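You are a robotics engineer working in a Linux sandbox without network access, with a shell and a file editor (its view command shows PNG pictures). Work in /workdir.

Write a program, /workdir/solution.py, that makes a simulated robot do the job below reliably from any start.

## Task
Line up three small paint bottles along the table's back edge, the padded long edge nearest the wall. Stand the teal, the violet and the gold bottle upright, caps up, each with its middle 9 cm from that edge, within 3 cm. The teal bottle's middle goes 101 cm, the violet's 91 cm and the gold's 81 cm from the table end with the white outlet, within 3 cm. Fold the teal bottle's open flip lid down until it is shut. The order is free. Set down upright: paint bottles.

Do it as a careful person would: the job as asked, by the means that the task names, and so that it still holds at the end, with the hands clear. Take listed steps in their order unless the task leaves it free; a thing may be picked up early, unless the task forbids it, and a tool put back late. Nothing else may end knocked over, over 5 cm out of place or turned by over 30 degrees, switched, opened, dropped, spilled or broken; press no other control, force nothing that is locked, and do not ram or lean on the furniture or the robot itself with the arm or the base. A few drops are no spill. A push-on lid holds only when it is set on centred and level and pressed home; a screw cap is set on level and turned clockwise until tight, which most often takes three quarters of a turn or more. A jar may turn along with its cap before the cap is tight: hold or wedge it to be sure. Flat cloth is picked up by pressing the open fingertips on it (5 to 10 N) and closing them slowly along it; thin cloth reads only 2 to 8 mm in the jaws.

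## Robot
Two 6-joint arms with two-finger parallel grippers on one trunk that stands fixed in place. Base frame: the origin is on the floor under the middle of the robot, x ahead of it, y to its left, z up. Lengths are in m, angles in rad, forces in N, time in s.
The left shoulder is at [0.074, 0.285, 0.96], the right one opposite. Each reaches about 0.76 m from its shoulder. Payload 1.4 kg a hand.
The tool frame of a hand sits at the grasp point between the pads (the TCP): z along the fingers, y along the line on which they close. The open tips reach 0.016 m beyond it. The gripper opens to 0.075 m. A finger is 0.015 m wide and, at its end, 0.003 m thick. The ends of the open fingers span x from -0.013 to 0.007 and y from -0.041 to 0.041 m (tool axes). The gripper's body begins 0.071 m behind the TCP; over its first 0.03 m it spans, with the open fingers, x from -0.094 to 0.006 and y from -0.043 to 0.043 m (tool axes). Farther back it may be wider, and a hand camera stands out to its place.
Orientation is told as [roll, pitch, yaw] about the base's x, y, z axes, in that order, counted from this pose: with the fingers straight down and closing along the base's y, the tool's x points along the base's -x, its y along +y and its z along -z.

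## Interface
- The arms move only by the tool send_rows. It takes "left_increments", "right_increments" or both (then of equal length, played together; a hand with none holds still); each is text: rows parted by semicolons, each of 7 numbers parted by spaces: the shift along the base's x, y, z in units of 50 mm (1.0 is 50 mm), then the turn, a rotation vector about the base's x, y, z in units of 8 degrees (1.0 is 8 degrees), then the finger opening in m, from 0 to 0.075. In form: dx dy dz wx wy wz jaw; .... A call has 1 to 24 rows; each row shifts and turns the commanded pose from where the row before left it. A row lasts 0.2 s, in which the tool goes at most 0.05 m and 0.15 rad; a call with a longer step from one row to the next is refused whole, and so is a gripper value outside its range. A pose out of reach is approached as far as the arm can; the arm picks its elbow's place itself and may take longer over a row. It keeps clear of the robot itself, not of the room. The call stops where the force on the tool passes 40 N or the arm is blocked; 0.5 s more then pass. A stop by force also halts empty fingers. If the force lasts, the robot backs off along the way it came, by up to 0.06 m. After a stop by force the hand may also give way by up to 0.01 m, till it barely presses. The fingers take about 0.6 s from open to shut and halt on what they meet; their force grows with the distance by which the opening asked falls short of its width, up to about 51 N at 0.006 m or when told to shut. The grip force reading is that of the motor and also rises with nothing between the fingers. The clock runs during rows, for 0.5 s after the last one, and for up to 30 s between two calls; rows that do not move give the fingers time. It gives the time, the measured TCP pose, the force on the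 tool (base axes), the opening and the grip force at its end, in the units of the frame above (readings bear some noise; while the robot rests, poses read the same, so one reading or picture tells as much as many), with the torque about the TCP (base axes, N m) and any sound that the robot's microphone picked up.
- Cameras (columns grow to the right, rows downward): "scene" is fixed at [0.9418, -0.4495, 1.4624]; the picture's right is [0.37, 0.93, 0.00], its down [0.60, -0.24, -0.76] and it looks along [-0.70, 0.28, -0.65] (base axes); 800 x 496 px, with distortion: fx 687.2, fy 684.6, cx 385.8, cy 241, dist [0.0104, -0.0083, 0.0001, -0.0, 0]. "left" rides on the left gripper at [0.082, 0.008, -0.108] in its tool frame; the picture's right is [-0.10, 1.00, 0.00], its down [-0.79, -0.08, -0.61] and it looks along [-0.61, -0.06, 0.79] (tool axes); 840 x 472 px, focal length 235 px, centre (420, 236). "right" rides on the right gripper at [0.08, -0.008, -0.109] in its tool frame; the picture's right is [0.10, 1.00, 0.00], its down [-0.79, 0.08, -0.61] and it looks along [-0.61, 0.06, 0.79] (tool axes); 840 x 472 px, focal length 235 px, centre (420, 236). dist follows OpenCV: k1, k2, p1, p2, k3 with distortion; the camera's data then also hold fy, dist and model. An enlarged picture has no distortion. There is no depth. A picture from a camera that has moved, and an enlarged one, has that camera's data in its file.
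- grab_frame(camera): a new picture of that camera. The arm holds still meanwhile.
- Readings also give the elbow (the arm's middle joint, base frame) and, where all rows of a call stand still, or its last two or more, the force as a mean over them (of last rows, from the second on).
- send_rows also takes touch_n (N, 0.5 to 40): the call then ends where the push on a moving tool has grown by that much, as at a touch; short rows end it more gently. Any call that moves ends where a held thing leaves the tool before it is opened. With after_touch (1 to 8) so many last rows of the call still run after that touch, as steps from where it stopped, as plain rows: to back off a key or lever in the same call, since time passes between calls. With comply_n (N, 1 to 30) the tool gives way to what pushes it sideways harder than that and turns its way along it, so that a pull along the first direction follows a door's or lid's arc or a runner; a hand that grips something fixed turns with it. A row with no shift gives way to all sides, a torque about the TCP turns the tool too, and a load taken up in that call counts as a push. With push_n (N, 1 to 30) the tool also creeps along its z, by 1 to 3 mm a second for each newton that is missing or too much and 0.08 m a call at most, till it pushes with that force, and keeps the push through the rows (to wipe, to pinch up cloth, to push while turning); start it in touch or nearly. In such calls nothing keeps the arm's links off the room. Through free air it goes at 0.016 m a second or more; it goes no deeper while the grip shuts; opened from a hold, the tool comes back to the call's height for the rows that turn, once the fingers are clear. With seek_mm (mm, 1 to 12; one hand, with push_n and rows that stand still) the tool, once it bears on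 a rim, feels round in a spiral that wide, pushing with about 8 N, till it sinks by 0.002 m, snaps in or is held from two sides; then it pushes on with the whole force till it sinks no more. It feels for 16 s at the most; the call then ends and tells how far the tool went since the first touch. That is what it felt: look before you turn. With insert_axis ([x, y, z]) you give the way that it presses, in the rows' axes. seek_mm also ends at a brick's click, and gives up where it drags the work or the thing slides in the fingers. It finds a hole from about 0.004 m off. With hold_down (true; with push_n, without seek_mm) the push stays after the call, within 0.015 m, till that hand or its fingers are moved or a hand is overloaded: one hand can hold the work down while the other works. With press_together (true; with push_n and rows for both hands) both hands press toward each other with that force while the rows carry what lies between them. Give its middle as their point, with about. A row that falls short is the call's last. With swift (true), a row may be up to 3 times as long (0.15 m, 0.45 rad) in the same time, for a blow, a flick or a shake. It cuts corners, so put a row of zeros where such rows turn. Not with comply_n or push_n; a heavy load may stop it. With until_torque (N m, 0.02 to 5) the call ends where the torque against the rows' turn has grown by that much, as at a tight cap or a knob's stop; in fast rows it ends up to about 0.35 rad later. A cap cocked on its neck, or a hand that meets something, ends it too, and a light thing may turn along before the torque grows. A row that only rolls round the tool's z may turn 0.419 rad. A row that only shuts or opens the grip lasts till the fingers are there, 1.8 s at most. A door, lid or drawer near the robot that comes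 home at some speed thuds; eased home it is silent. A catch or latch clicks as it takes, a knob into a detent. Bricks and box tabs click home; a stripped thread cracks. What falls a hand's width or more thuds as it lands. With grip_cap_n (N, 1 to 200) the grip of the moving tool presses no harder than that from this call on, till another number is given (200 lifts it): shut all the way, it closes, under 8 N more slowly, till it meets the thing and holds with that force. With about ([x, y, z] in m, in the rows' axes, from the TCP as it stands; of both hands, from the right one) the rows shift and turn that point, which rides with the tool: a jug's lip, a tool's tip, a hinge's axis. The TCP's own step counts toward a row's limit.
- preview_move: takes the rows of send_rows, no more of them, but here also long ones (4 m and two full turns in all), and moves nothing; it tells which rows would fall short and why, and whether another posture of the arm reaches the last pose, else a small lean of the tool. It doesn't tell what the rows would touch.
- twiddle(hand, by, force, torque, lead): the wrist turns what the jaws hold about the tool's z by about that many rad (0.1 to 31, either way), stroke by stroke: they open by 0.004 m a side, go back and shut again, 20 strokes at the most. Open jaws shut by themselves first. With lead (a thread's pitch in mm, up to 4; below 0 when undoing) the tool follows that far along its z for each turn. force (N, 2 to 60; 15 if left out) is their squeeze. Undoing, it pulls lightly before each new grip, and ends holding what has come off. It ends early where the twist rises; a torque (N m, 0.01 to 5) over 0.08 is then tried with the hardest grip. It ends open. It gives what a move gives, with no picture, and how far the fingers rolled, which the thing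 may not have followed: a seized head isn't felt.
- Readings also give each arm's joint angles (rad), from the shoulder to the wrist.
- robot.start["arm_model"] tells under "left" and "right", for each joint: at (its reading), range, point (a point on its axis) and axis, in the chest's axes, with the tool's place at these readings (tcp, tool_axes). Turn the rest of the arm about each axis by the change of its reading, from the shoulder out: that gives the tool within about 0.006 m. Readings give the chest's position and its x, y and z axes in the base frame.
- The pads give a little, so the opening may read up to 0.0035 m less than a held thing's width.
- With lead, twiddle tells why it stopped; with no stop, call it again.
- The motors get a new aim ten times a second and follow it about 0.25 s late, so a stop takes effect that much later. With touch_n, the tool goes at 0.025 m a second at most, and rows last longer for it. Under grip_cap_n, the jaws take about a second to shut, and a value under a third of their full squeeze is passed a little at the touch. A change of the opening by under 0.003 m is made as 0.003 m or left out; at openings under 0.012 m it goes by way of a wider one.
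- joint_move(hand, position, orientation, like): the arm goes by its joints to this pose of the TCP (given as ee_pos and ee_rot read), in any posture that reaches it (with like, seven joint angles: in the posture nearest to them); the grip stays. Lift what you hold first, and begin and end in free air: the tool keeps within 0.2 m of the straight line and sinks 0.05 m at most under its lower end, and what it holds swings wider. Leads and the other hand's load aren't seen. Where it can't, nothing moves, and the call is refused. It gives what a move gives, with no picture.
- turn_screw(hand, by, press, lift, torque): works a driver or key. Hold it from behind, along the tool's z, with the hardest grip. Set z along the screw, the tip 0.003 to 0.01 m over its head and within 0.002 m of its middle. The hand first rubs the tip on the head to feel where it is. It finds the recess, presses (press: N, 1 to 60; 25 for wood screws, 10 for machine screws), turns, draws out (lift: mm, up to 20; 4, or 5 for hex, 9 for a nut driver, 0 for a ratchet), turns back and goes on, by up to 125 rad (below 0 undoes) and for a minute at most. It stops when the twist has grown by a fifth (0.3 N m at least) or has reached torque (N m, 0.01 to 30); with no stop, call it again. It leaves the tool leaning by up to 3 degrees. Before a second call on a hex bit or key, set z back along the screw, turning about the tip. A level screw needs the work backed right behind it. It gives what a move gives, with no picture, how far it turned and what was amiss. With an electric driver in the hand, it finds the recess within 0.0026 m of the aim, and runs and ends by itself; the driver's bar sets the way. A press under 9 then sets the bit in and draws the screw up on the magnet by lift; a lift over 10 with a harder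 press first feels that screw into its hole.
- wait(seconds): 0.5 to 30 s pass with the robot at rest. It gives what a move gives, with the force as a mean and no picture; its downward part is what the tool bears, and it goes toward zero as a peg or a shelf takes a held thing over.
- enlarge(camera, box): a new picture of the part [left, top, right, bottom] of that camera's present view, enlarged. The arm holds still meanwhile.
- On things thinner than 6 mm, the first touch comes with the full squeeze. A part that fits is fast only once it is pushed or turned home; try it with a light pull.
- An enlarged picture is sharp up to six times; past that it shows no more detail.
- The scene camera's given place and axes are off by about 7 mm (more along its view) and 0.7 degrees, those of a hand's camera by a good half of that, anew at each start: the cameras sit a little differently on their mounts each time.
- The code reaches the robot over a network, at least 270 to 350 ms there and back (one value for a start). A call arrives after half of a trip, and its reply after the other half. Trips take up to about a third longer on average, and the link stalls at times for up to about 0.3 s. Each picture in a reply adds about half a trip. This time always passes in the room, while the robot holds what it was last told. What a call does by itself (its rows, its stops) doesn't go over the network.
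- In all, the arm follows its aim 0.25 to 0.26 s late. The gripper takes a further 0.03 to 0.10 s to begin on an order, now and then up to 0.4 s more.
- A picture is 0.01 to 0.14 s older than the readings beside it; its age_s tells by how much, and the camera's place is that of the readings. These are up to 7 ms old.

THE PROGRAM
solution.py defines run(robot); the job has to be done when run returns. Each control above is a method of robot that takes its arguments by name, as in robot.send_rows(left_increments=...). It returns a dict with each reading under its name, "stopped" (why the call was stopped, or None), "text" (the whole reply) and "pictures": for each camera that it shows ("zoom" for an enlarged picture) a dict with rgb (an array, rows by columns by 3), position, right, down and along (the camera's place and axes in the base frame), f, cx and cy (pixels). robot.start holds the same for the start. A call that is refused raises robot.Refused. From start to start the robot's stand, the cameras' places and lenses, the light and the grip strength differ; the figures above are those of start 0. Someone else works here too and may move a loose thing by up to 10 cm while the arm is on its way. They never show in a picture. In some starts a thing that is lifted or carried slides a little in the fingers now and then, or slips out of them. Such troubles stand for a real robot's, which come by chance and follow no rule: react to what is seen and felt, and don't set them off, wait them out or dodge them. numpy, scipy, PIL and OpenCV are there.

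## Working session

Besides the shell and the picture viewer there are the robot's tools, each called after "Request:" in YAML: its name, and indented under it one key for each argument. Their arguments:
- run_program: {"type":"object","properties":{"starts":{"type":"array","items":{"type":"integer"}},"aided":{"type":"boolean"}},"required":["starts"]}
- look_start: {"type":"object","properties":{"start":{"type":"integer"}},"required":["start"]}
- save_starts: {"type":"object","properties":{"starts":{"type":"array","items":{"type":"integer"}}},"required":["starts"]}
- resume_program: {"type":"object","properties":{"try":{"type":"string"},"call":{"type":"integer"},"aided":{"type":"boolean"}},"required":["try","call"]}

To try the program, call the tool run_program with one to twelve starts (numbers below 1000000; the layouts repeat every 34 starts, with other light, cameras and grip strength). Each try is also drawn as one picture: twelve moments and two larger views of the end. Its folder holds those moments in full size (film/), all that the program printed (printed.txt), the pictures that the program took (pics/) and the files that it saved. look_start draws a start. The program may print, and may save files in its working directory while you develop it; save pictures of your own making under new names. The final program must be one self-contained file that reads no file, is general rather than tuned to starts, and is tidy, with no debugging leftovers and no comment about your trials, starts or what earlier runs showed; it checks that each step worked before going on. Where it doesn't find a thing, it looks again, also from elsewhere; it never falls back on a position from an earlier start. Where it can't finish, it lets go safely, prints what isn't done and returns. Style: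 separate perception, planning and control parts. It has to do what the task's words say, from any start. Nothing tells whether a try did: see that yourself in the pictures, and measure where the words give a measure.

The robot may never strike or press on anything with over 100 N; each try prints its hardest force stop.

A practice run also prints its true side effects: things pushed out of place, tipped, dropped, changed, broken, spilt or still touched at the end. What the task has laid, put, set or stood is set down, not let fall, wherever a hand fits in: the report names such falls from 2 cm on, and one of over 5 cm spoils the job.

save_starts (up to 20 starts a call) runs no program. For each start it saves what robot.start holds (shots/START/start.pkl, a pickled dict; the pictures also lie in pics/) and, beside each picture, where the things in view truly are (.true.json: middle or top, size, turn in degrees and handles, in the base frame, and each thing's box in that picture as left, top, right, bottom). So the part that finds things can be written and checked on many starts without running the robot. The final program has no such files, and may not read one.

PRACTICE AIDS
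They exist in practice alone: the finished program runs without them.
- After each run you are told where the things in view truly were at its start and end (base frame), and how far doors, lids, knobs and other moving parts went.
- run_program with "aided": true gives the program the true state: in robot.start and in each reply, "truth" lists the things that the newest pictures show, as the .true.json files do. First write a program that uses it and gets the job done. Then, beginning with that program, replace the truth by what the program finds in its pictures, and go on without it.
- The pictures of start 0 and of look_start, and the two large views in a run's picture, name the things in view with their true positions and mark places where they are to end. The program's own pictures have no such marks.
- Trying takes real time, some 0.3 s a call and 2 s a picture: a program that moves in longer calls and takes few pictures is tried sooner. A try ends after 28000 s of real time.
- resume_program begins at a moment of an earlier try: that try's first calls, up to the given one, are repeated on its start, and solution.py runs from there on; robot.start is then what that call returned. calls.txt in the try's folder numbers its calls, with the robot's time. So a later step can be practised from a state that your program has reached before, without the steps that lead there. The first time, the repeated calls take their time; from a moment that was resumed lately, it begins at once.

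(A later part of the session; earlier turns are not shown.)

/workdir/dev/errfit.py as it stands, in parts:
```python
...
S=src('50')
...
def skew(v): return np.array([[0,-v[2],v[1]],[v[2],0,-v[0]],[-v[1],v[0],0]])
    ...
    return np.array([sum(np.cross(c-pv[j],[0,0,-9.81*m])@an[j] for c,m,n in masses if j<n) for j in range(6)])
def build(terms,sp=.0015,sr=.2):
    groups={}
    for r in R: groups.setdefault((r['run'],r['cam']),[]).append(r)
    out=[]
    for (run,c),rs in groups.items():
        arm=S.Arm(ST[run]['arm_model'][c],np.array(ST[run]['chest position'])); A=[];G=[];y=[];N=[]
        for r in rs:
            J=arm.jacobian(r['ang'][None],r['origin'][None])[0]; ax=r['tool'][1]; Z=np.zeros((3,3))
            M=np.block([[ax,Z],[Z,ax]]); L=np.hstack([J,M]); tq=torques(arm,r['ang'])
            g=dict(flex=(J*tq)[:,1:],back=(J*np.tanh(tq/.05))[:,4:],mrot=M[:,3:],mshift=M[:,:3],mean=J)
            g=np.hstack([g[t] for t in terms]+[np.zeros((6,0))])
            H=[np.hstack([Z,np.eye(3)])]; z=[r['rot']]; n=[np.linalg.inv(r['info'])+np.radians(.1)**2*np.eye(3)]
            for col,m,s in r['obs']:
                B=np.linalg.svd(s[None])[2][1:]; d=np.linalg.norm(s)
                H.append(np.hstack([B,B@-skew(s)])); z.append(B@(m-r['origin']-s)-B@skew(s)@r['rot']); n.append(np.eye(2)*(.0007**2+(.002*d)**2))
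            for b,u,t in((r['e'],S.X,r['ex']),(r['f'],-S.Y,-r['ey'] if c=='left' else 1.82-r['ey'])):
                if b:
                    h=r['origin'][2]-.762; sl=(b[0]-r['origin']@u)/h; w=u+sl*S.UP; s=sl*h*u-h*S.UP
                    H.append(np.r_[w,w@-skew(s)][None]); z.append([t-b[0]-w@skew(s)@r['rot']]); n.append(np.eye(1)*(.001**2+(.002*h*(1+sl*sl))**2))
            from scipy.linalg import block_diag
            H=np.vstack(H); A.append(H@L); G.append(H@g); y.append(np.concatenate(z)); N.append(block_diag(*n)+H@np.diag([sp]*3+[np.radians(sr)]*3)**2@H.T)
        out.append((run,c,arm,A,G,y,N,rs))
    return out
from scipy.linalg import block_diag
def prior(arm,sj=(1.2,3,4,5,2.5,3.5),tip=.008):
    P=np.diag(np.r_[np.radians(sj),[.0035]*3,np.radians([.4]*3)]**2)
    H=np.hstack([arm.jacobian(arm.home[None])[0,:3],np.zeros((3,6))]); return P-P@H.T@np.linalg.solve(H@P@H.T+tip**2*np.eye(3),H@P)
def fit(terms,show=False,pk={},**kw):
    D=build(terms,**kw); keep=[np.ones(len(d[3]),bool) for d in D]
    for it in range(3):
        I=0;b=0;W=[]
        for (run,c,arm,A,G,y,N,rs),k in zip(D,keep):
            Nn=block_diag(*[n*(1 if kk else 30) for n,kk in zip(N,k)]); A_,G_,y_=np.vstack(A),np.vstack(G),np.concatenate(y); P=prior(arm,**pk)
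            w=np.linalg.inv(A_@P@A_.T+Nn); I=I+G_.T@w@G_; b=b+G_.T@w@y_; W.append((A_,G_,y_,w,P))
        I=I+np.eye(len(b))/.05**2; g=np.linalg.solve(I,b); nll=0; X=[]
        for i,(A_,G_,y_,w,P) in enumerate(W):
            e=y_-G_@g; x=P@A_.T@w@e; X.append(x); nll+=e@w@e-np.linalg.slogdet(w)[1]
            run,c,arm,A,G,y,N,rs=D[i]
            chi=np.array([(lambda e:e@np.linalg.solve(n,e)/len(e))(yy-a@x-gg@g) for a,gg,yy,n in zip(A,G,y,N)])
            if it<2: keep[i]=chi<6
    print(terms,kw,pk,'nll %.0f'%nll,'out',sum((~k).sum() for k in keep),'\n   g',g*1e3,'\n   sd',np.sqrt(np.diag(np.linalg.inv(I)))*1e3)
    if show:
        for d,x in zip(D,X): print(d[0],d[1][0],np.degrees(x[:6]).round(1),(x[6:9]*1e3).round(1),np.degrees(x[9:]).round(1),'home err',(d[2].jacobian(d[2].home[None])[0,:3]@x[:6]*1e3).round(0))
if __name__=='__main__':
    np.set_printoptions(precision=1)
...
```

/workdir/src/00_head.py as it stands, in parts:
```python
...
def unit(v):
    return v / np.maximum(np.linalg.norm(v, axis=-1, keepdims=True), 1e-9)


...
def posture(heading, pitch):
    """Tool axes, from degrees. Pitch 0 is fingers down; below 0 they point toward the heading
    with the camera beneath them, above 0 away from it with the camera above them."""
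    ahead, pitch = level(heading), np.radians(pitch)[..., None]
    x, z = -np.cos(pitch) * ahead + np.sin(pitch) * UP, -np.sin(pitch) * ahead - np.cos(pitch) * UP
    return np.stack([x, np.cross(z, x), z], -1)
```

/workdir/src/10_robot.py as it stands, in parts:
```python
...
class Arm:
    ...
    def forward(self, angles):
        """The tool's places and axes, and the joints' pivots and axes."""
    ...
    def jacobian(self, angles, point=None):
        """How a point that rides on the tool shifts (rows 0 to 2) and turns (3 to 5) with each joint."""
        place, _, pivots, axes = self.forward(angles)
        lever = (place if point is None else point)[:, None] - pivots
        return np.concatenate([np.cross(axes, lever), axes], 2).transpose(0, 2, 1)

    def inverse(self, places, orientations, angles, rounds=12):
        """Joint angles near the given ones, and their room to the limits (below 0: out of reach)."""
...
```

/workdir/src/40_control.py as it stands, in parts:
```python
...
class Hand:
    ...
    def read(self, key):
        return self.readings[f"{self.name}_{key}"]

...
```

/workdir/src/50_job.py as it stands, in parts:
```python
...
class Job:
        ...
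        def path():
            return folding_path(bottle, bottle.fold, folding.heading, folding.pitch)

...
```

```bash
cd /workdir && python - <<'E'
import re
s=open('dev/errfit.py').read()
s=s.replace("def build(terms,sp=.0015,sr=.2):","def build(terms,sp=.0015,sr=.2,lam=1.):")
s=s.replace("L=np.hstack([J,M]);","Jt=arm.jacobian(r['ang'][None])[0]; Jl=J.copy(); Jl[:3,3:]-=(1-lam)*Jt[:3,3:]; L=np.hstack([Jl,M]);")
s=s[:s.index("if __name__")]
open('dev/errfit.py','w').write(s)
E
cat > /tmp/t7.py <<'E'
import sys; sys.path.insert(0,'/workdir/dev')
from errfit import *
np.set_printoptions(precision=1)
fit(['flex','mrot'])
for lam in (1,.7,.5,.3,0):
    fit(['flex','mrot'],lam=lam,pk=dict(sj=(.6,.6,.6,3,2.5,3),tip=1))
fit(['flex','mrot'],True,lam=0,pk=dict(sj=(.6,.6,.6,3,2.5,3),tip=1))
E
python /tmp/t7.py | grep -v ' sd '
```

```text
['flex', 'mrot'] {} {} nll -13846 out 28 
   g [  1.    5.7  16.8 -13.1 157.    1.9 -16.   13.2] 
['flex', 'mrot'] {'lam': 1} {'sj': (0.6, 0.6, 0.6, 3, 2.5, 3), 'tip': 1} nll -13749 out 27 
   g [  0.9   3.2  17.5 -12.6 169.6   2.1 -15.7  12.6] 
['flex', 'mrot'] {'lam': 0.7} {'sj': (0.6, 0.6, 0.6, 3, 2.5, 3), 'tip': 1} nll -13799 out 28 
   g [  0.8   3.2  17.5  -9.9 169.2   2.8 -16.   10. ] 
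['flex', 'mrot'] {'lam': 0.5} {'sj': (0.6, 0.6, 0.6, 3, 2.5, 3), 'tip': 1} nll -13789 out 27 
   g [  0.9   3.4  17.4  -9.2 168.1   3.1 -16.2   8.7] 
['flex', 'mrot'] {'lam': 0.3} {'sj': (0.6, 0.6, 0.6, 3, 2.5, 3), 'tip': 1} nll -13759 out 27 
   g [  0.9   3.5  17.3  -8.9 166.9   3.3 -16.4   7. ] 
['flex', 'mrot'] {'lam': 0} {'sj': (0.6, 0.6, 0.6, 3, 2.5, 3), 'tip': 1} nll -13678 out 27 
   g [  0.9   3.8  17.4  -8.8 165.3   3.5 -16.7   4.4] 
['flex', 'mrot'] {'lam': 0} {'sj': (0.6, 0.6, 0.6, 3, 2.5, 3), 'tip': 1} nll -13678 out 27 
   g [  0.9   3.8  17.4  -8.8 165.3   3.5 -16.7   4.4] 
008_0 l [ 0.2 -0.6 -0.6  0.7  1.   0.9] [-8.5  3.4  0.1] [-0.1 -0.1 -0.1] home err [1. 1. 5.]
008_0 r [-0.5 -0.5 -0.7  0.3 -2.   1.4] [ 1.   2.9 -2. ] [-0.1 -0.  -0. ] home err [3. 3. 4.]
008_2 l [-0.4 -0.3 -0.8  4.1  0.5 -4. ] [4.7 5.7 2.2] [-0.2 -0.2 -0. ] home err [-7. 15.  6.]
008_2 r [-0.9  0.5 -0.9  3.5 -1.3 -0. ] [3.  2.4 0.8] [ 0.  -0.2 -0.1] home err [-10.  -4.   3.]
008_4 l [ 0.4 -0.9 -0.4 -0.8  0.1 -0.3] [-0.6  2.2 -5. ] [-0.1  0.4 -0. ] home err [ 3. -5.  6.]
008_4 r [ 0.1 -0.6 -0.6  0.3  1.5  1.7] [-0.8  0.7 -2.7] [-0.4  0.3  0. ] home err [ 2. -2.  5.]
008_5 l [-0.2  0.1 -1.   4.5  2.5 -3.1] [0.3 7.  2.3] [ 0.2  0.  -0.1] home err [-6. 18.  4.]
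008_5 r [-0.3 -0.8 -0.6 -1.2 -1.8  2.5] [-1.5  3.4 -4.6] [-0.1  0.9 -0. ] home err [8. 0. 4.]
008_6 l [ 1.2 -1.8 -0.4 -5.3 -0.   2.3] [-13.7  -2.9   2.4] [ 0.3  0.9 -0. ] home err [ 12. -22.   7.]
008_6 r [-0.  -0.5 -0.5  1.5  0.7 -2.7] [ 3.5  0.8 -0.4] [-0.   0.4 -0.1] home err [-4. -5.  5.]
008_7 l [ 0.5 -1.2 -0.3 -2.1  0.4  3.2] [-8.8  0.4 -0.8] [-0.1 -0.2 -0.1] home err [  6. -10.   5.]
008_7 r [ 0.5 -0.3 -0.8  1.1  2.5 -5.6] [-7.5 -2.1  7. ] [ 0.   0.7 -0.1] home err [ 0. -9.  5.]
012_0 r [ 0.5  0.3 -0.2  0.7 -2.   2.4] [-1.8 -1.2 -0.9] [-0.4 -1.1  0.1] home err [ 5.  8. -1.]
012_0 l [-0.4  0.5 -0.8  0.2  1.   0.4] [-6.3  3.4 -0.7] [ 0.3 -0.3 -0.1] home err [ 6.  1. -0.]
012_1 r [ 0.3 -0.1 -0.5  0.4 -0.9  6.1] [-1.  -4.2  0.5] [-0.4 -0.5  0.2] home err [-1.  9.  3.]
012_1 l [-0.1 -0.3  2.2  1.4  0.7 -2.1] [-12.4  -5.   -1.9] [ 0.5 -0.6  0.1] home err [-13.  12.  -6.]
012_5 r [ 0.3 -0.2 -1.6  0.3 -2.3  3. ] [ 1.2 -2.7 -0.8] [0.  0.2 0.1] home err [9. 5. 6.]
012_5 l [-1.2 -1.8  2.4  3.5  2.4 -3.6] [-9.8 -2.3 -2.7] [ 0.5 -0.2  0.1] home err [-10.  28.  -0.]
012_12 r [ 0.2 -0.   0.1 -0.1  0.4 -0.4] [-0.1 -2.7  1.5] [-0.8 -0.2  0. ] home err [ 0. -1. -0.]
012_12 l [-0.6  0.8 -0.4 -0.4  2.3 -4.5] [-2.   2.5  2.8] [ 0.8 -0.4  0. ] home err [10.  8. -4.]
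```

```bash
cd /workdir && cat > /tmp/t7.py <<'E'
import sys; sys.path.insert(0,'/workdir/dev')
from errfit import *
np.set_printoptions(precision=1)
# per view PnP, shown as error of camera and of TCP
for run,c,arm,A,G,y,N,rs in build(['mshift','mrot'],sp=0,sr=0):
    if run not in('008_5','012_5','008_6') or c!='left': continue
    for g,yy,n,r in zip(G,y,N,rs):
        w=np.linalg.inv(n); I=g.T@w@g+np.diag([1/.05**2]*3+[0]*3); x=np.linalg.solve(I,g.T@w@yy); sd=np.sqrt(np.diag(np.linalg.inv(I))); ax=r['tool'][1]
        e=yy-g@x
        sh,rot=ax@x[:3],ax@x[3:]
        if sd[:3].max()<.006: print(run,r['tag'],'q',np.degrees(r['ang']).round(0),'rot',np.degrees(rot),'cam',sh*1e3,'tcp',(sh+np.cross(rot,r['tool'][0]-r['origin']))*1e3,'sd',sd[:3]*1e3,'chi %.1f'%(e@w@e),len(r['obs']))
E
python /tmp/t7.py
```

```text
008_5 over q [ 28. -17. 103.  71. 101.  26.] rot [ 5.4  2.8 -2.1] cam [4.3 8.9 5.4] tcp [ 0.8 10.8 -1.1] sd [1.9 2.  4.1] chi 0.0 2
008_5 far_gold q [ 29.   4. 103.  47. 104.  25.] rot [ 5.6  2.8 -1.8] cam [ 5.5 11.5  3.3] tcp [ 2.6 13.  -3.6] sd [1.2 2.2 2.4] chi 1.1 2
008_5 off_gold q [ 4. 42. 93. 71. 44. 56.] rot [ 1.9  2.2 -3. ] cam [10.3 -3.2  0.3] tcp [ 3.5  1.6 -0.4] sd [1.9 1.7 2.3] chi 0.1 2
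008_6 over q [ 28. -16. 103.  71. 101.  27.] rot [-3.9 -4.9  1. ] cam [ -3.3 -12.6  -1.4] tcp [  2.4 -15.    9.3] sd [1.7 2.4 2.6] chi 0.0 3
008_6 far_gold q [ 36.   9.  96.  50. 107.  32.] rot [-4.3 -4.4  0.8] cam [ -1.2 -11.5  -0. ] tcp [  3.1 -13.7  10. ] sd [1.2 2.  1.5] chi 1.5 3
008_6 aim0_gold q [ 33.  22. 107.  16. 112.  29.] rot [-4.4 -4.9 -1.4] cam [ 4.5 -6.3  2.3] tcp [  7.  -11.8  13.8] sd [1.1 1.3 1.8] chi 11.1 2
008_6 off_gold q [12. 41. 94. 62. 41. 67.] rot [-1.6 -5.4  1. ] cam [-19.8   1.3 -10.9] tcp [ -7.   -2.4 -10.9] sd [1.8 1.4 2.5] chi 0.0 2
012_5 0 q [41. 10. 87. 82. 90. 41.] rot [ 5.2  1.4 -2.8] cam [13.   8.3  4.6] tcp [ 9.8 14.1  1.7] sd [1.6 2.  2.3] chi 0.4 2
012_5 6 q [ 51.  -9.  96.  71. 110.  50.] rot [ 6.8  0.7 -1.5] cam [ 9.6 13.7 -1.8] tcp [ 8.7 16.8 -4.4] sd [1.6 2.6 1.8] chi 0.4 4
012_5 8 q [  8. -33. 112.  71.  90.   9.] rot [ 4.2  3.8 -1.6] cam [2.8 4.4 3.4] tcp [-1.   4.8 -5.5] sd [1.6 1.8 1.4] chi 1.6 4
012_5 11 q [-74. -35. 110.  78.  64. -41.] rot [-2.3  3.4 -1.3] cam [  2.8 -15.5   1.6] tcp [  1.7 -19.8  -7.5] sd [1.8 2.7 2. ] chi 0.9 2
012_5 13 q [-83.  -6.  96.  65.  65. -41.] rot [-3.6  3.1 -1.4] cam [  9.3 -21.5  -1.8] tcp [  8.7 -26.9 -11.9] sd [2.5 4.9 4.6] chi 0.0 1
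```

```bash
cd /workdir && python - <<'E'
s=open('dev/errfit.py').read()
s=s.replace("L=np.hstack([Jl,M]);","L=np.hstack([Jl,M,np.vstack([np.eye(3),Z]),np.vstack([-skew(r['origin']-arm.pivots[1]),np.eye(3)])]);")
s=s.replace("tip=.008):","tip=.008,base=1e-5,tilt=1e-4,mount=.0035):").replace("[.0035]*3,np.radians([.4]*3)]","[mount]*3,np.radians([.4]*3),[base]*3,np.radians([tilt]*3)]").replace("np.zeros((3,6))])","np.zeros((3,6)),np.eye(3),np.zeros((3,3))])")
s=s.replace("np.degrees(x[9:]).round(1)","np.degrees(x[9:12]).round(1),'base',x[12:15]*1e3,np.degrees(x[15:])")
open('dev/errfit.py','w').write(s)
E
cat > /tmp/t7.py <<'E'
import sys; sys.path.insert(0,'/workdir/dev')
from errfit import *
np.set_printoptions(precision=1)
fit(['flex','mrot'])
fit(['flex','mrot'],pk=dict(base=.008))
fit(['flex','mrot'],pk=dict(tilt=.5))
fit(['flex','mrot'],pk=dict(base=.008,tip=1,sj=(.6,.6,.6,3,2.5,3)))
fit(['flex','mrot'],pk=dict(base=.008,tip=.008,sj=(.6,.6,.6,3,2.5,3)))
fit(['flex','mrot'],pk=dict(base=.008,tip=1,sj=(.3,.3,.3,3,2.5,3)))
fit(['flex','mrot'],True,pk=dict(base=.008,tip=1,sj=(.6,1,1,3,2.5,3)))
E
python /tmp/t7.py | grep -v ' sd '
```

```text
['flex', 'mrot'] {} {} nll -13846 out 28 
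   g [  1.    5.7  16.8 -13.1 157.    1.9 -16.   13.2] 
['flex', 'mrot'] {} {'base': 0.008} nll -14070 out 27 
   g [  1.    4.9  18.2 -12.8 158.    1.1 -15.6   3.8] 
['flex', 'mrot'] {} {'tilt': 0.5} nll -14002 out 14 
   g [ 1.   4.2 12.1 20.6 60.3  1.9 -6.9 10.2] 
['flex', 'mrot'] {} {'base': 0.008, 'tip': 1, 'sj': (0.6, 0.6, 0.6, 3, 2.5, 3)} nll -14087 out 27 
   g [  0.9   4.6  18.1 -11.1 159.6   1.2 -15.6   4.9] 
['flex', 'mrot'] {} {'base': 0.008, 'tip': 0.008, 'sj': (0.6, 0.6, 0.6, 3, 2.5, 3)} nll -14120 out 27 
   g [  0.9   4.   18.4 -11.1 162.2   1.2 -15.6   3.8] 
['flex', 'mrot'] {} {'base': 0.008, 'tip': 1, 'sj': (0.3, 0.3, 0.3, 3, 2.5, 3)} nll -14080 out 27 
   g [  0.8   4.   17.6  -8.8 163.6   1.4 -15.5   5.8] 
['flex', 'mrot'] {} {'base': 0.008, 'tip': 1, 'sj': (0.6, 1, 1, 3, 2.5, 3)} nll -14082 out 27 
   g [  1.    5.2  17.8 -11.4 157.1   1.2 -15.6   5.6] 
008_0 l [ 0.5 -0.6  0.  -0.5  1.1  1.3] [-7.1  0.5 -0. ] [-0.1 -0.1 -0.1] base [2.9 1.7 5.9] [-0. -0. -0.] home err [ 1. -2.  2.]
008_0 r [-0.6 -0.5 -0.9  0.1 -2.1  1.2] [-1.6  0.4 -0.5] [ 0.  -0.2  0. ] base [-0.  -2.5  1.8] [ 0. -0. -0.] home err [4. 2. 4.]
008_2 l [ 0.2 -0.6 -0.1  3.2  0.8 -3.4] [ 0.2 -0.9  1.9] [-0.  -0.1  0.1] base [14.1 -0.5  5.7] [-0. -0. -0.] home err [-9. 12.  5.]
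008_2 r [ 0.  -0.1 -0.9  3.6 -0.5  0.7] [-1.6  2.9  0.1] [-0.1  0.3 -0.1] base [15.2 -3.1  0.2] [ 0. -0.  0.] home err [-11.  -1.   7.]
008_4 l [ 0.4 -0.6 -0.5 -1.4  0.  -0.2] [ 0.8 -0.7 -2.4] [-0.   0.3  0. ] base [-4.4  4.   5.6] [-0. -0. -0.] home err [ 5. -7.  5.]
008_4 r [ 0.4 -0.7 -1.   0.4  1.8  1.9] [ 0.1  2.  -1.8] [-0.3  0.4 -0. ] base [0.3 0.  1. ] [ 0. -0.  0.] home err [ 4. -1.  7.]
008_5 l [ 0.5 -0.2 -0.8  4.1  2.7 -2.4] [-2.7 -1.4  1.4] [0.3 0.1 0.1] base [14.6 -2.7  3.8] [ 0. -0. -0.] home err [-8. 15.  5.]
008_5 r [-0.7 -0.4 -1.4 -1.  -2.1  2.2] [-3.4  0.8 -2.3] [0.1 0.7 0. ] base [-7.  -4.1  0.2] [ 0. -0. -0.] home err [ 9. -2.  6.]
008_6 l [ 0.3 -1.1 -0.  -6.6 -0.4  1.7] [-7.5  3.1  1.5] [ 0.3  0.7 -0.1] base [-18.1  -1.    3.6] [-0. -0. -0.] home err [ 18. -22.   2.]
008_6 r [ 0.1 -0.5 -0.9  1.4  0.8 -2.6] [ 1.6  2.7 -1.1] [ 0.1  0.4 -0.1] base [3.8 3.5 1.6] [ 0. -0.  0.] home err [-1. -4.  6.]
008_7 l [ 0.3 -1.2 -0.1 -2.8  0.4  3.2] [-5.3  0.8  0.1] [ 0.  -0.2 -0.1] base [-7.   2.6  2.8] [-0. -0. -0.] home err [  8. -10.   4.]
008_7 r [ 0.7 -0.5 -1.4  1.3  2.6 -5.4] [-7.  -0.1  3.4] [ 0.1  0.7 -0.1] base [ 4.   9.7 -2.8] [ 0. -0.  0.] home err [ 2. -8.  8.]
012_0 r [-0.2  0.6 -0.1 -0.2 -1.9  1.7] [-0.1 -2.6 -1.6] [-0.6 -1.2  0.1] base [ 1.1 -2.2  3.7] [ 0. -0. -0.] home err [ 5.  4. -3.]
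012_0 l [-0.1  0.6 -0.6 -0.6  0.9  0.7] [-3.8  2.   0.1] [ 0.3 -0.3 -0.1] base [1.3 1.3 5.2] [-0. -0.  0.] home err [ 6. -2. -2.]
012_1 r [-0.2  0.4 -0.2 -0.8 -0.8  5.6] [ 0.3 -2.  -1.8] [-0.4 -0.6  0.2] base [ 0.2 -7.3  3.1] [ 0. -0. -0.] home err [ 3.  7. -2.]
012_1 l [ 0.3  0.2  0.   2.3  0.6 -1.8] [-1.7  0.4 -1.7] [ 0.5 -0.3  0. ] base [16.5 -3.5  0.2] [-0. -0. -0.] home err [-8.  7. -0.]
012_5 r [-0.4  0.2 -0.4 -1.6 -2.2  2.3] [-0.6 -2.  -2.3] [-0.1  0.1  0.1] base [-4.3 -3.8  5. ] [ 0. -0. -0.] home err [ 9.  0. -1.]
012_5 l [ 0.2 -0.2  0.3  3.1  2.5 -2.4] [-0.4  0.6 -3.7] [0.1 0.1 0. ] base [17.2 -5.6  3.2] [ 0. -0. -0.] home err [-7. 16.  0.]
012_12 r [ 0.3 -0.1 -0.  -0.3  0.4 -0.4] [ 1.5 -0.7  0.4] [-0.6 -0.2  0. ] base [ 1.5 -1.4  0.2] [ 0. -0.  0.] home err [ 1. -0.  0.]
012_12 l [ 0.5  0.6  0.1 -1.3  2.3 -3.4] [-0.1  1.3 -0.9] [ 0.6 -0.4  0. ] base [ 3.1 -2.   0.5] [-0. -0. -0.] home err [ 6.  2. -5.]
```

```bash
cd /workdir && python - <<'E'
s=open('dev/errfit.py').read()
s=s.replace("mount=.0035):","mount=.0035,ref=None):").replace("H=np.hstack([arm.jacobian(arm.home[None])[0,:3]","sg=np.sign(arm.pivots[1][1]); q=arm.home[None] if ref is None else arm.inverse(np.array([[ref[0],sg*ref[1],ref[2]]]),S.posture(np.array([sg*ref[3]]),np.array([ref[4]])),arm.home[None],60)[0]\n    H=np.hstack([arm.jacobian(q)[0,:3]")
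s=s.replace("    if show:\n","    if show==2:\n        for d,k,x in zip(D,keep,X):\n            for kk,r,a,gg,yy in zip(k,d[7],d[3],d[4],d[5]):\n                if not kk: print(d[0],d[1],r['tag'],np.degrees((yy-a@x-gg@g)[:3]),(yy-a@x-gg@g)[3:]*1e3,np.degrees(np.sqrt(np.diag(np.linalg.inv(r['info'])))).round(2))\n    elif show:\n")
open('dev/errfit.py','w').write(s)
E
cat > /tmp/t7.py <<'E'
import sys; sys.path.insert(0,'/workdir/dev')
from errfit import *
np.set_printoptions(precision=1)
sj=(.4,.5,.5,3,2,3)
for ref in((.45,.285,.85,0,0),(.45,.15,.85,0,0),(.45,.4,.85,0,0),(.35,.285,.9,0,0),(.45,.285,.85,0,-20)):
  for tip in (.002,.004): fit(['flex','mrot'],pk=dict(base=.02,tip=tip,sj=sj,ref=ref))
fit(['flex','mrot'],2,pk=dict(base=.02,tip=.003,sj=sj,ref=(.45,.285,.85,0,0)))
E
python /tmp/t7.py | grep -v ' sd \|   g '
```

```text
['flex', 'mrot'] {} {'base': 0.02, 'tip': 0.002, 'sj': (0.4, 0.5, 0.5, 3, 2, 3), 'ref': (0.45, 0.285, 0.85, 0, 0)} nll -14168 out 27 
['flex', 'mrot'] {} {'base': 0.02, 'tip': 0.004, 'sj': (0.4, 0.5, 0.5, 3, 2, 3), 'ref': (0.45, 0.285, 0.85, 0, 0)} nll -14161 out 27 
['flex', 'mrot'] {} {'base': 0.02, 'tip': 0.002, 'sj': (0.4, 0.5, 0.5, 3, 2, 3), 'ref': (0.45, 0.15, 0.85, 0, 0)} nll -14136 out 27 
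['flex', 'mrot'] {} {'base': 0.02, 'tip': 0.004, 'sj': (0.4, 0.5, 0.5, 3, 2, 3), 'ref': (0.45, 0.15, 0.85, 0, 0)} nll -14147 out 27 
['flex', 'mrot'] {} {'base': 0.02, 'tip': 0.002, 'sj': (0.4, 0.5, 0.5, 3, 2, 3), 'ref': (0.45, 0.4, 0.85, 0, 0)} nll -14157 out 27 
['flex', 'mrot'] {} {'base': 0.02, 'tip': 0.004, 'sj': (0.4, 0.5, 0.5, 3, 2, 3), 'ref': (0.45, 0.4, 0.85, 0, 0)} nll -14158 out 27 
['flex', 'mrot'] {} {'base': 0.02, 'tip': 0.002, 'sj': (0.4, 0.5, 0.5, 3, 2, 3), 'ref': (0.35, 0.285, 0.9, 0, 0)} nll -14177 out 27 
['flex', 'mrot'] {} {'base': 0.02, 'tip': 0.004, 'sj': (0.4, 0.5, 0.5, 3, 2, 3), 'ref': (0.35, 0.285, 0.9, 0, 0)} nll -14166 out 27 
['flex', 'mrot'] {} {'base': 0.02, 'tip': 0.002, 'sj': (0.4, 0.5, 0.5, 3, 2, 3), 'ref': (0.45, 0.285, 0.85, 0, -20)} nll -14139 out 27 
['flex', 'mrot'] {} {'base': 0.02, 'tip': 0.004, 'sj': (0.4, 0.5, 0.5, 3, 2, 3), 'ref': (0.45, 0.285, 0.85, 0, -20)} nll -14151 out 27 
['flex', 'mrot'] {} {'base': 0.02, 'tip': 0.003, 'sj': (0.4, 0.5, 0.5, 3, 2, 3), 'ref': (0.45, 0.285, 0.85, 0, 0)} nll -14166 out 27 
008_0 left aim0_gold [-0.2 -0.2 -2.4] [-3.1  2.3] [0.2 0.2 0.3]
008_0 left carry3_gold [ 0.2 -2.4 -0.7] [] [0.3 0.5 0.3]
008_0 left down_gold [-0.2 -2.8 -0.3] [] [0.4 0.4 0.2]
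008_0 right at_teal [-1.7 -1.2 -2.4] [] [0.3 0.3 0.7]
008_0 right grip_teal [-0.8 -0.8  2.7] [] [0.3 0.2 0.7]
008_2 left end0 [-1.5 -0.7  0.2] [] [0.1 0.2 0.2]
008_2 left end1 [-1.6 -1.   0.1] [] [0.2 0.1 0.2]
008_2 left lid [ 1.4 -1.   0.4] [] [0.2 0.3 0.2]
008_2 right at_violet [2.9 0.2 0.3] [ 0.2 -0.4 -0.9 -1.2] [0.3 0.2 0.6]
008_4 left aim0_gold [-0.1 -0.5 -2.5] [-1.5  2.1] [0.2 0.2 0.3]
008_4 left lid [ 1.  -0.9  0.5] [] [0.2 0.2 0.2]
008_4 right at_violet [3.8 0.2 1.8] [ 0.8 -0.5] [0.2 0.2 0.7]
008_4 right grip_violet [3.3 0.2 0.1] [] [0.3 0.2 0.6]
008_4 right at_teal [0.8 0.1 4.3] [] [0.3 0.2 0.7]
008_4 right grip_teal [-0.3 -0.4  3.1] [] [0.3 0.2 0.7]
008_5 right at_violet [-1.7  0.4  2.4] [ 1.6 -0.8] [0.3 0.2 0.6]
008_5 right at_teal [-0.2  0.1  3.5] [] [0.3 0.2 0.7]
008_5 right grip_teal [-0.4 -0.7  4.1] [] [0.2 0.2 0.7]
008_6 left aim0_gold [-0.  -0.5 -2.2] [ 0.7  2.4 -2.6  2.3] [0.2 0.2 0.3]
008_6 left lid [ 0.8 -1.   0.6] [] [0.2 0.2 0.2]
008_6 right grip_violet [ 0.1  0.2 -2.8] [] [0.2 0.2 0.6]
008_6 right at_teal [ 0.  -0.  -3.3] [] [0.3 0.2 0.7]
008_7 left end0 [-1.2 -0.8  0.2] [] [0.1 0.1 0.2]
008_7 left end1 [-1.3 -1.1  0.2] [] [0.2 0.2 0.2]
008_7 left aim0_gold [-0.1 -0.5 -2.3] [-1.5  1.5] [0.2 0.2 0.3]
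008_7 left carry3_gold [ 0.2 -2.2 -0.5] [] [0.2 0.5 0.3]
008_7 left lid [ 1.3 -1.   0.6] [] [0.2 0.3 0.2]
```

```bash
cd /workdir && python - <<'E'
s=open('dev/errfit.py').read()
s=s.replace("            g=np.hstack([g[t]","""            _,_,pv,an=(a[0] for a in arm.forward(r['ang'][None])); mom=lambda j,v: np.cross(v,-S.UP)@an[j]
            for j in (3,4,5): g['m%d'%j]=np.stack([J[:,j]*mom(j,ax[:,k]) for k in (0,2)],1)
            g['l3']=(J[:,3]*mom(3,S.unit(pv[4]-pv[3])))[:,None]; g['arm']=(J*tq)[:,1:3]
            for j in (3,4,5): g['b%d'%j]=(J*np.tanh(tq/(.01 if j==5 else .05)))[:,j:j+1]
            g['all']=(J@(tq/np.array([80,80,80,10,10,10])))[:,None]; g['wrist']=(J[:,3:]@tq[3:])[:,None]; g['upper']=(J[:,:3]@tq[:3])[:,None]; g['bw']=(J[:,3:]@np.tanh(tq/[1,1,1,.05,.05,.01])[3:])[:,None]
            g=np.hstack([g[t]""")
s=s.replace("    for r in R: groups","    for r in R:\n      if not str(r['tag']).startswith(('aim','at_','grip')): groups")
open('dev/errfit.py','w').write(s)
E
cat > /tmp/t7.py <<'E'
import sys; sys.path.insert(0,'/workdir/dev')
from errfit import *
np.set_printoptions(precision=1)
pk=dict(base=.02,tip=.002,sj=(.4,.5,.5,3,2,3),ref=(.35,.285,.9,0,0))
for t in ([],['all'],['upper','wrist'],['upper','wrist','bw'],['arm','m3','m4','m5','l3'],['arm','m3','m4','m5','l3','b3','b4','b5'],['arm','m3','m4','m5','l3','mrot'],['arm','m3','m4','m5','l3','mrot','mshift']): fit(t,pk=pk)
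fit(['arm','m3','m4','m5','l3'],2,pk=pk)
E
python /tmp/t7.py | sed 's/{.*}//'
```

```text
[]  nll -10748 out 14 
   g [] 
   sd []
['all']  nll -10900 out 11 
   g [98.2] 
   sd [7.2]
['upper', 'wrist']  nll -10926 out 11 
   g [ 0.9 16.1] 
   sd [0.1 1.4]
['upper', 'wrist', 'bw']  nll -10940 out 11 
   g [ 1.  21.8 -2.7] 
   sd [0.1 2.1 0.7]
['arm', 'm3', 'm4', 'm5', 'l3']  nll -11077 out 10 
   g [ 1.1  0.2  7.4  9.3 19.6 -1.9 28.  -1.3 16. ] 
   sd [ 0.1  0.6  2.5  6.9  1.9  1.7  4.1 49.8  7.4]
['arm', 'm3', 'm4', 'm5', 'l3', 'b3', 'b4', 'b5']  nll -11091 out 9 
   g [ 1.1  0.4  8.  15.  19.7  3.3  7.6  1.3 -2.   6.3 -2.4 10.7] 
   sd [ 0.1  0.6  2.6  6.9  2.   3.9 10.6 49.8  8.3  1.3  1.7  5.3]
['arm', 'm3', 'm4', 'm5', 'l3', 'mrot']  nll -11087 out 10 
   g [ 1.1  0.3  3.4 13.4 14.  -2.2 27.6 -0.8 12.6  0.5 -7.4  3.6] 
   sd [ 0.1  0.6  2.8  7.   2.7  1.7  4.1 49.8  7.5  1.7  2.4  7. ]
['arm', 'm3', 'm4', 'm5', 'l3', 'mrot', 'mshift']  nll -11092 out 10 
   g [ 1.   0.8  4.3 17.7 14.9 -2.5 27.3 -1.1  6.6  0.5 -6.7 12.1 -0.3  1.5 -2.1] 
   sd [ 0.1  0.6  2.9  7.4  2.7  1.7  4.1 49.8  8.3  1.7  2.4 10.2  1.   1.3  1.1]
['arm', 'm3', 'm4', 'm5', 'l3']  nll -11077 out 10 
   g [ 1.1  0.2  7.4  9.3 19.6 -1.9 28.  -1.3 16. ] 
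   sd [ 0.1  0.6  2.5  6.9  1.9  1.7  4.1 49.8  7.4]
008_0 left carry3_gold [ 0.3 -2.3 -0.7] [] [0.3 0.5 0.3]
008_0 left down_gold [-0.  -2.7 -0.2] [] [0.4 0.4 0.2]
008_2 left end0 [-1.5 -0.7  0.3] [] [0.1 0.2 0.2]
008_2 left end1 [-1.5 -1.1  0.2] [] [0.2 0.1 0.2]
008_2 left lid [ 1.2 -1.   0.5] [] [0.2 0.3 0.2]
008_4 left lid [ 0.9 -1.   0.7] [] [0.2 0.2 0.2]
008_7 left end0 [-1.2 -0.8  0.3] [] [0.1 0.1 0.2]
008_7 left end1 [-1.2 -1.1  0.3] [] [0.2 0.2 0.2]
008_7 left carry3_gold [ 0.2 -2.1 -0.4] [] [0.2 0.5 0.3]
008_7 left lid [ 1.2 -1.   0.7] [] [0.2 0.3 0.2]
```

```bash
cd /workdir && python - <<'E'
s=open('dev/errfit.py').read()
s=s.replace("            g=np.hstack([g[t]","""            g['cam']=np.stack([np.r_[0,0,0,np.cross(ax[:,k],-S.UP)] for k in (0,2)],1)
            g['hand']=np.stack([np.r_[np.cross(np.cross(ax[:,k],-S.UP),r['origin']-pv[5]),np.cross(ax[:,k],-S.UP)] for k in (0,2)],1)
            g=np.hstack([g[t]""")
s=s.replace("if not kk: print(d[0],d[1],r['tag'],","if not kk or show==3 and d[0]=='008_2': print(d[0],d[1],r['tag'],np.degrees(r['ang']).round(0),").replace("show==2","show>=2")
open('dev/errfit.py','w').write(s)
E
cat > /tmp/t7.py <<'E'
import sys; sys.path.insert(0,'/workdir/dev')
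from errfit import *
np.set_printoptions(precision=1)
pk=dict(base=.02,tip=.002,sj=(.4,.5,.5,3,2,3),ref=(.35,.285,.9,0,0))
for t in (['upper','cam'],['upper','hand'],['upper','wrist','cam'],['upper','wrist','mrot'],['upper','wrist','bw','mrot']): fit(t,pk=pk)
fit(['upper','wrist','mrot'],3,pk=pk)
E
python /tmp/t7.py | sed 's/{.*}//' | cut -c1-110
```

```text
['upper', 'cam']  nll -10910 out 11 
   g [ 1.  20.   7.6] 
   sd [0.1 1.8 1.2]
['upper', 'hand']  nll -10893 out 11 
   g [ 0.9 18.4  7.5] 
   sd [0.1 1.8 1.2]
['upper', 'wrist', 'cam']  nll -11049 out 9 
   g [ 0.9 28.  16.  -9.8] 
   sd [0.1 2.2 1.8 1.9]
['upper', 'wrist', 'mrot']  nll -10990 out 10 
   g [  0.9  17.9   1.1 -15.1   3.2] 
   sd [0.1 1.4 1.7 1.7 7. ]
['upper', 'wrist', 'bw', 'mrot']  nll -10995 out 10 
   g [  0.9  21.4  -1.6   0.9 -14.6   3.3] 
   sd [0.1 2.1 0.7 1.7 1.7 7. ]
['upper', 'wrist', 'mrot']  nll -10990 out 10 
   g [  0.9  17.9   1.1 -15.1   3.2] 
   sd [0.1 1.4 1.7 1.7 7. ]
008_0 left carry3_gold [ 17.  42. 101.  48.  42.  74.] [-0.  -2.4 -0.8] [] [0.3 0.5 0.3]
008_0 left down_gold [ 17.  46. 102.  44.  39.  75.] [-0.4 -2.8 -0.3] [] [0.4 0.4 0.2]
008_2 left over [ 28. -16. 102.  72. 101.  26.] [ 0.2 -0.1 -0.1] [ 0.  -0.5 -0.  -0.7 -0.3 -0.2] [0.2 0.1 0.2]
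008_2 left over2 [-42. -28.  97.  77.  80. -14.] [-1.  -0.4  0.1] [] [0.2 0.2 0.2]
008_2 left end0 [-78.  -3.  86.  72.  74. -29.] [-1.9 -0.9  0.1] [] [0.1 0.2 0.2]
008_2 left end1 [-81.  23.  76.  52.  79. -18.] [-1.8 -1.3 -0. ] [] [0.2 0.1 0.2]
008_2 left end2 [-75.  23.  87.  32.  84. -77.] [-1.2 -1.   0.7] [] [0.3 0.4 0.2]
008_2 left far_gold [ 29.   3. 103.  46. 104.  25.] [ 0.1 -0.2  0.1] [2.  2.8 1.4 1.8] [0.2 0.1 0.4]
008_2 left carry0_gold [ 25.  30. 116.  -2. 107.  21.] [ 0.2 -0.5  1.4] [] [0.2 0.2 0.7]
008_2 left carry3_gold [ 10.  43. 102.  54.  44.  64.] [-0.1 -0.2 -0.2] [] [0.2 0.3 0.3]
008_2 left down_gold [ 10.  45. 102.  52.  43.  64.] [-0.3 -0.1  0.1] [] [0.3 0.5 0.2]
008_2 left off_gold [ 4. 42. 93. 71. 44. 56.] [-0.3  0.2 -0.2] [-2.2  1.9 -1.5  1.1] [0.3 0.3 0.2]
008_2 left lid [ 48.  15. 103.  29.  78. -18.] [ 1.3 -0.7  0.2] [] [0.2 0.3 0.2]
008_2 left final [ 34.  -9. 104.  61.  95.  12.] [ 0.5 -0.2 -0.2] [] [0.1 0.2 0.1]
008_2 right over [-13. -14.  95.  75.  85. -12.] [ 0.4  0.1 -0. ] [1.6 3.3] [0.1 0.1 0.2]
008_2 right far_violet [ 41.  15.  89.  52. 108.  36.] [-0.3  0.  -0.4] [-1.6  0.1 -1.  -1.1 -1.  -1.3 -1.  -3
008_2 right carry0_violet [ 34.  37. 104.   4. 109.  24.] [-0.3  0.1 -1.1] [] [0.2 0.2 0.6]
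008_2 right carry3_violet [ 24.  37. 111.  23.  41. 101.] [-0.1 -0.7  0.1] [] [0.2 0.7 0.3]
008_2 right down_violet [ 24.  40. 112.  20.  39. 101.] [-0.1  0.  -0.1] [] [0.2 0.6 0.2]
008_2 right off_violet [ 18.  32. 108.  40.  39.  92.] [0.1 0.  0.1] [-0.7 -0.  -0.9 -0.1] [0.2 0.5 0.3]
008_2 right far_teal [ 27.  -1. 108.  46. 102.  23.] [ 0.   0.1 -0.1] [-0.2  0.4 -0.4  0.3 -0.5  0.3] [0.2 0.1
008_2 right carry0_teal [ 22.  27. 121.  -6. 103.  16.] [ 0.5 -0.1 -1.1] [] [0.2 0.2 0.7]
008_2 right carry3_teal [  9.  37. 111.  44.  41.  74.] [0.1 0.2 0.1] [] [0.2 0.5 0.3]
008_2 right down_teal [  9.  41. 111.  40.  41.  74.] [-0.1 -1.2  0.2] [] [0.3 0.5 0.3]
008_2 right lid [  9.  41. 111.  40.  40.  74.] [ 0.2  0.5 -0.1] [] [0.2 0.5 0.3]
008_2 right off_teal [  3.  36. 104.  60.  41.  65.] [-0.9 -1.3  1.1] [ 0.4 -0.7  1.5 -0.5  1.8  0. ] [0.3 0.4
008_2 right final [ 19. -12. 106.  62.  98.  18.] [ 0.1  0.2 -0.3] [ 0.2 -0.7 -0.1  0.2 -0.1  0.2 -0.5 -0.1] [
008_7 left end0 [-77.  -4.  86.  72.  74. -29.] [-1.3 -1.  -0. ] [] [0.1 0.1 0.2]
008_7 left end1 [-81.  23.  75.  52.  79. -18.] [-1.3 -1.2 -0. ] [] [0.2 0.2 0.2]
008_7 left carry3_gold [ 9. 52. 84. 65. 44. 62.] [-0.1 -2.2 -0.6] [] [0.2 0.5 0.3]
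008_7 left lid [ 43.  23.  92.  33.  75. -22.] [ 1.2 -0.9  0.3] [] [0.2 0.3 0.2]
```

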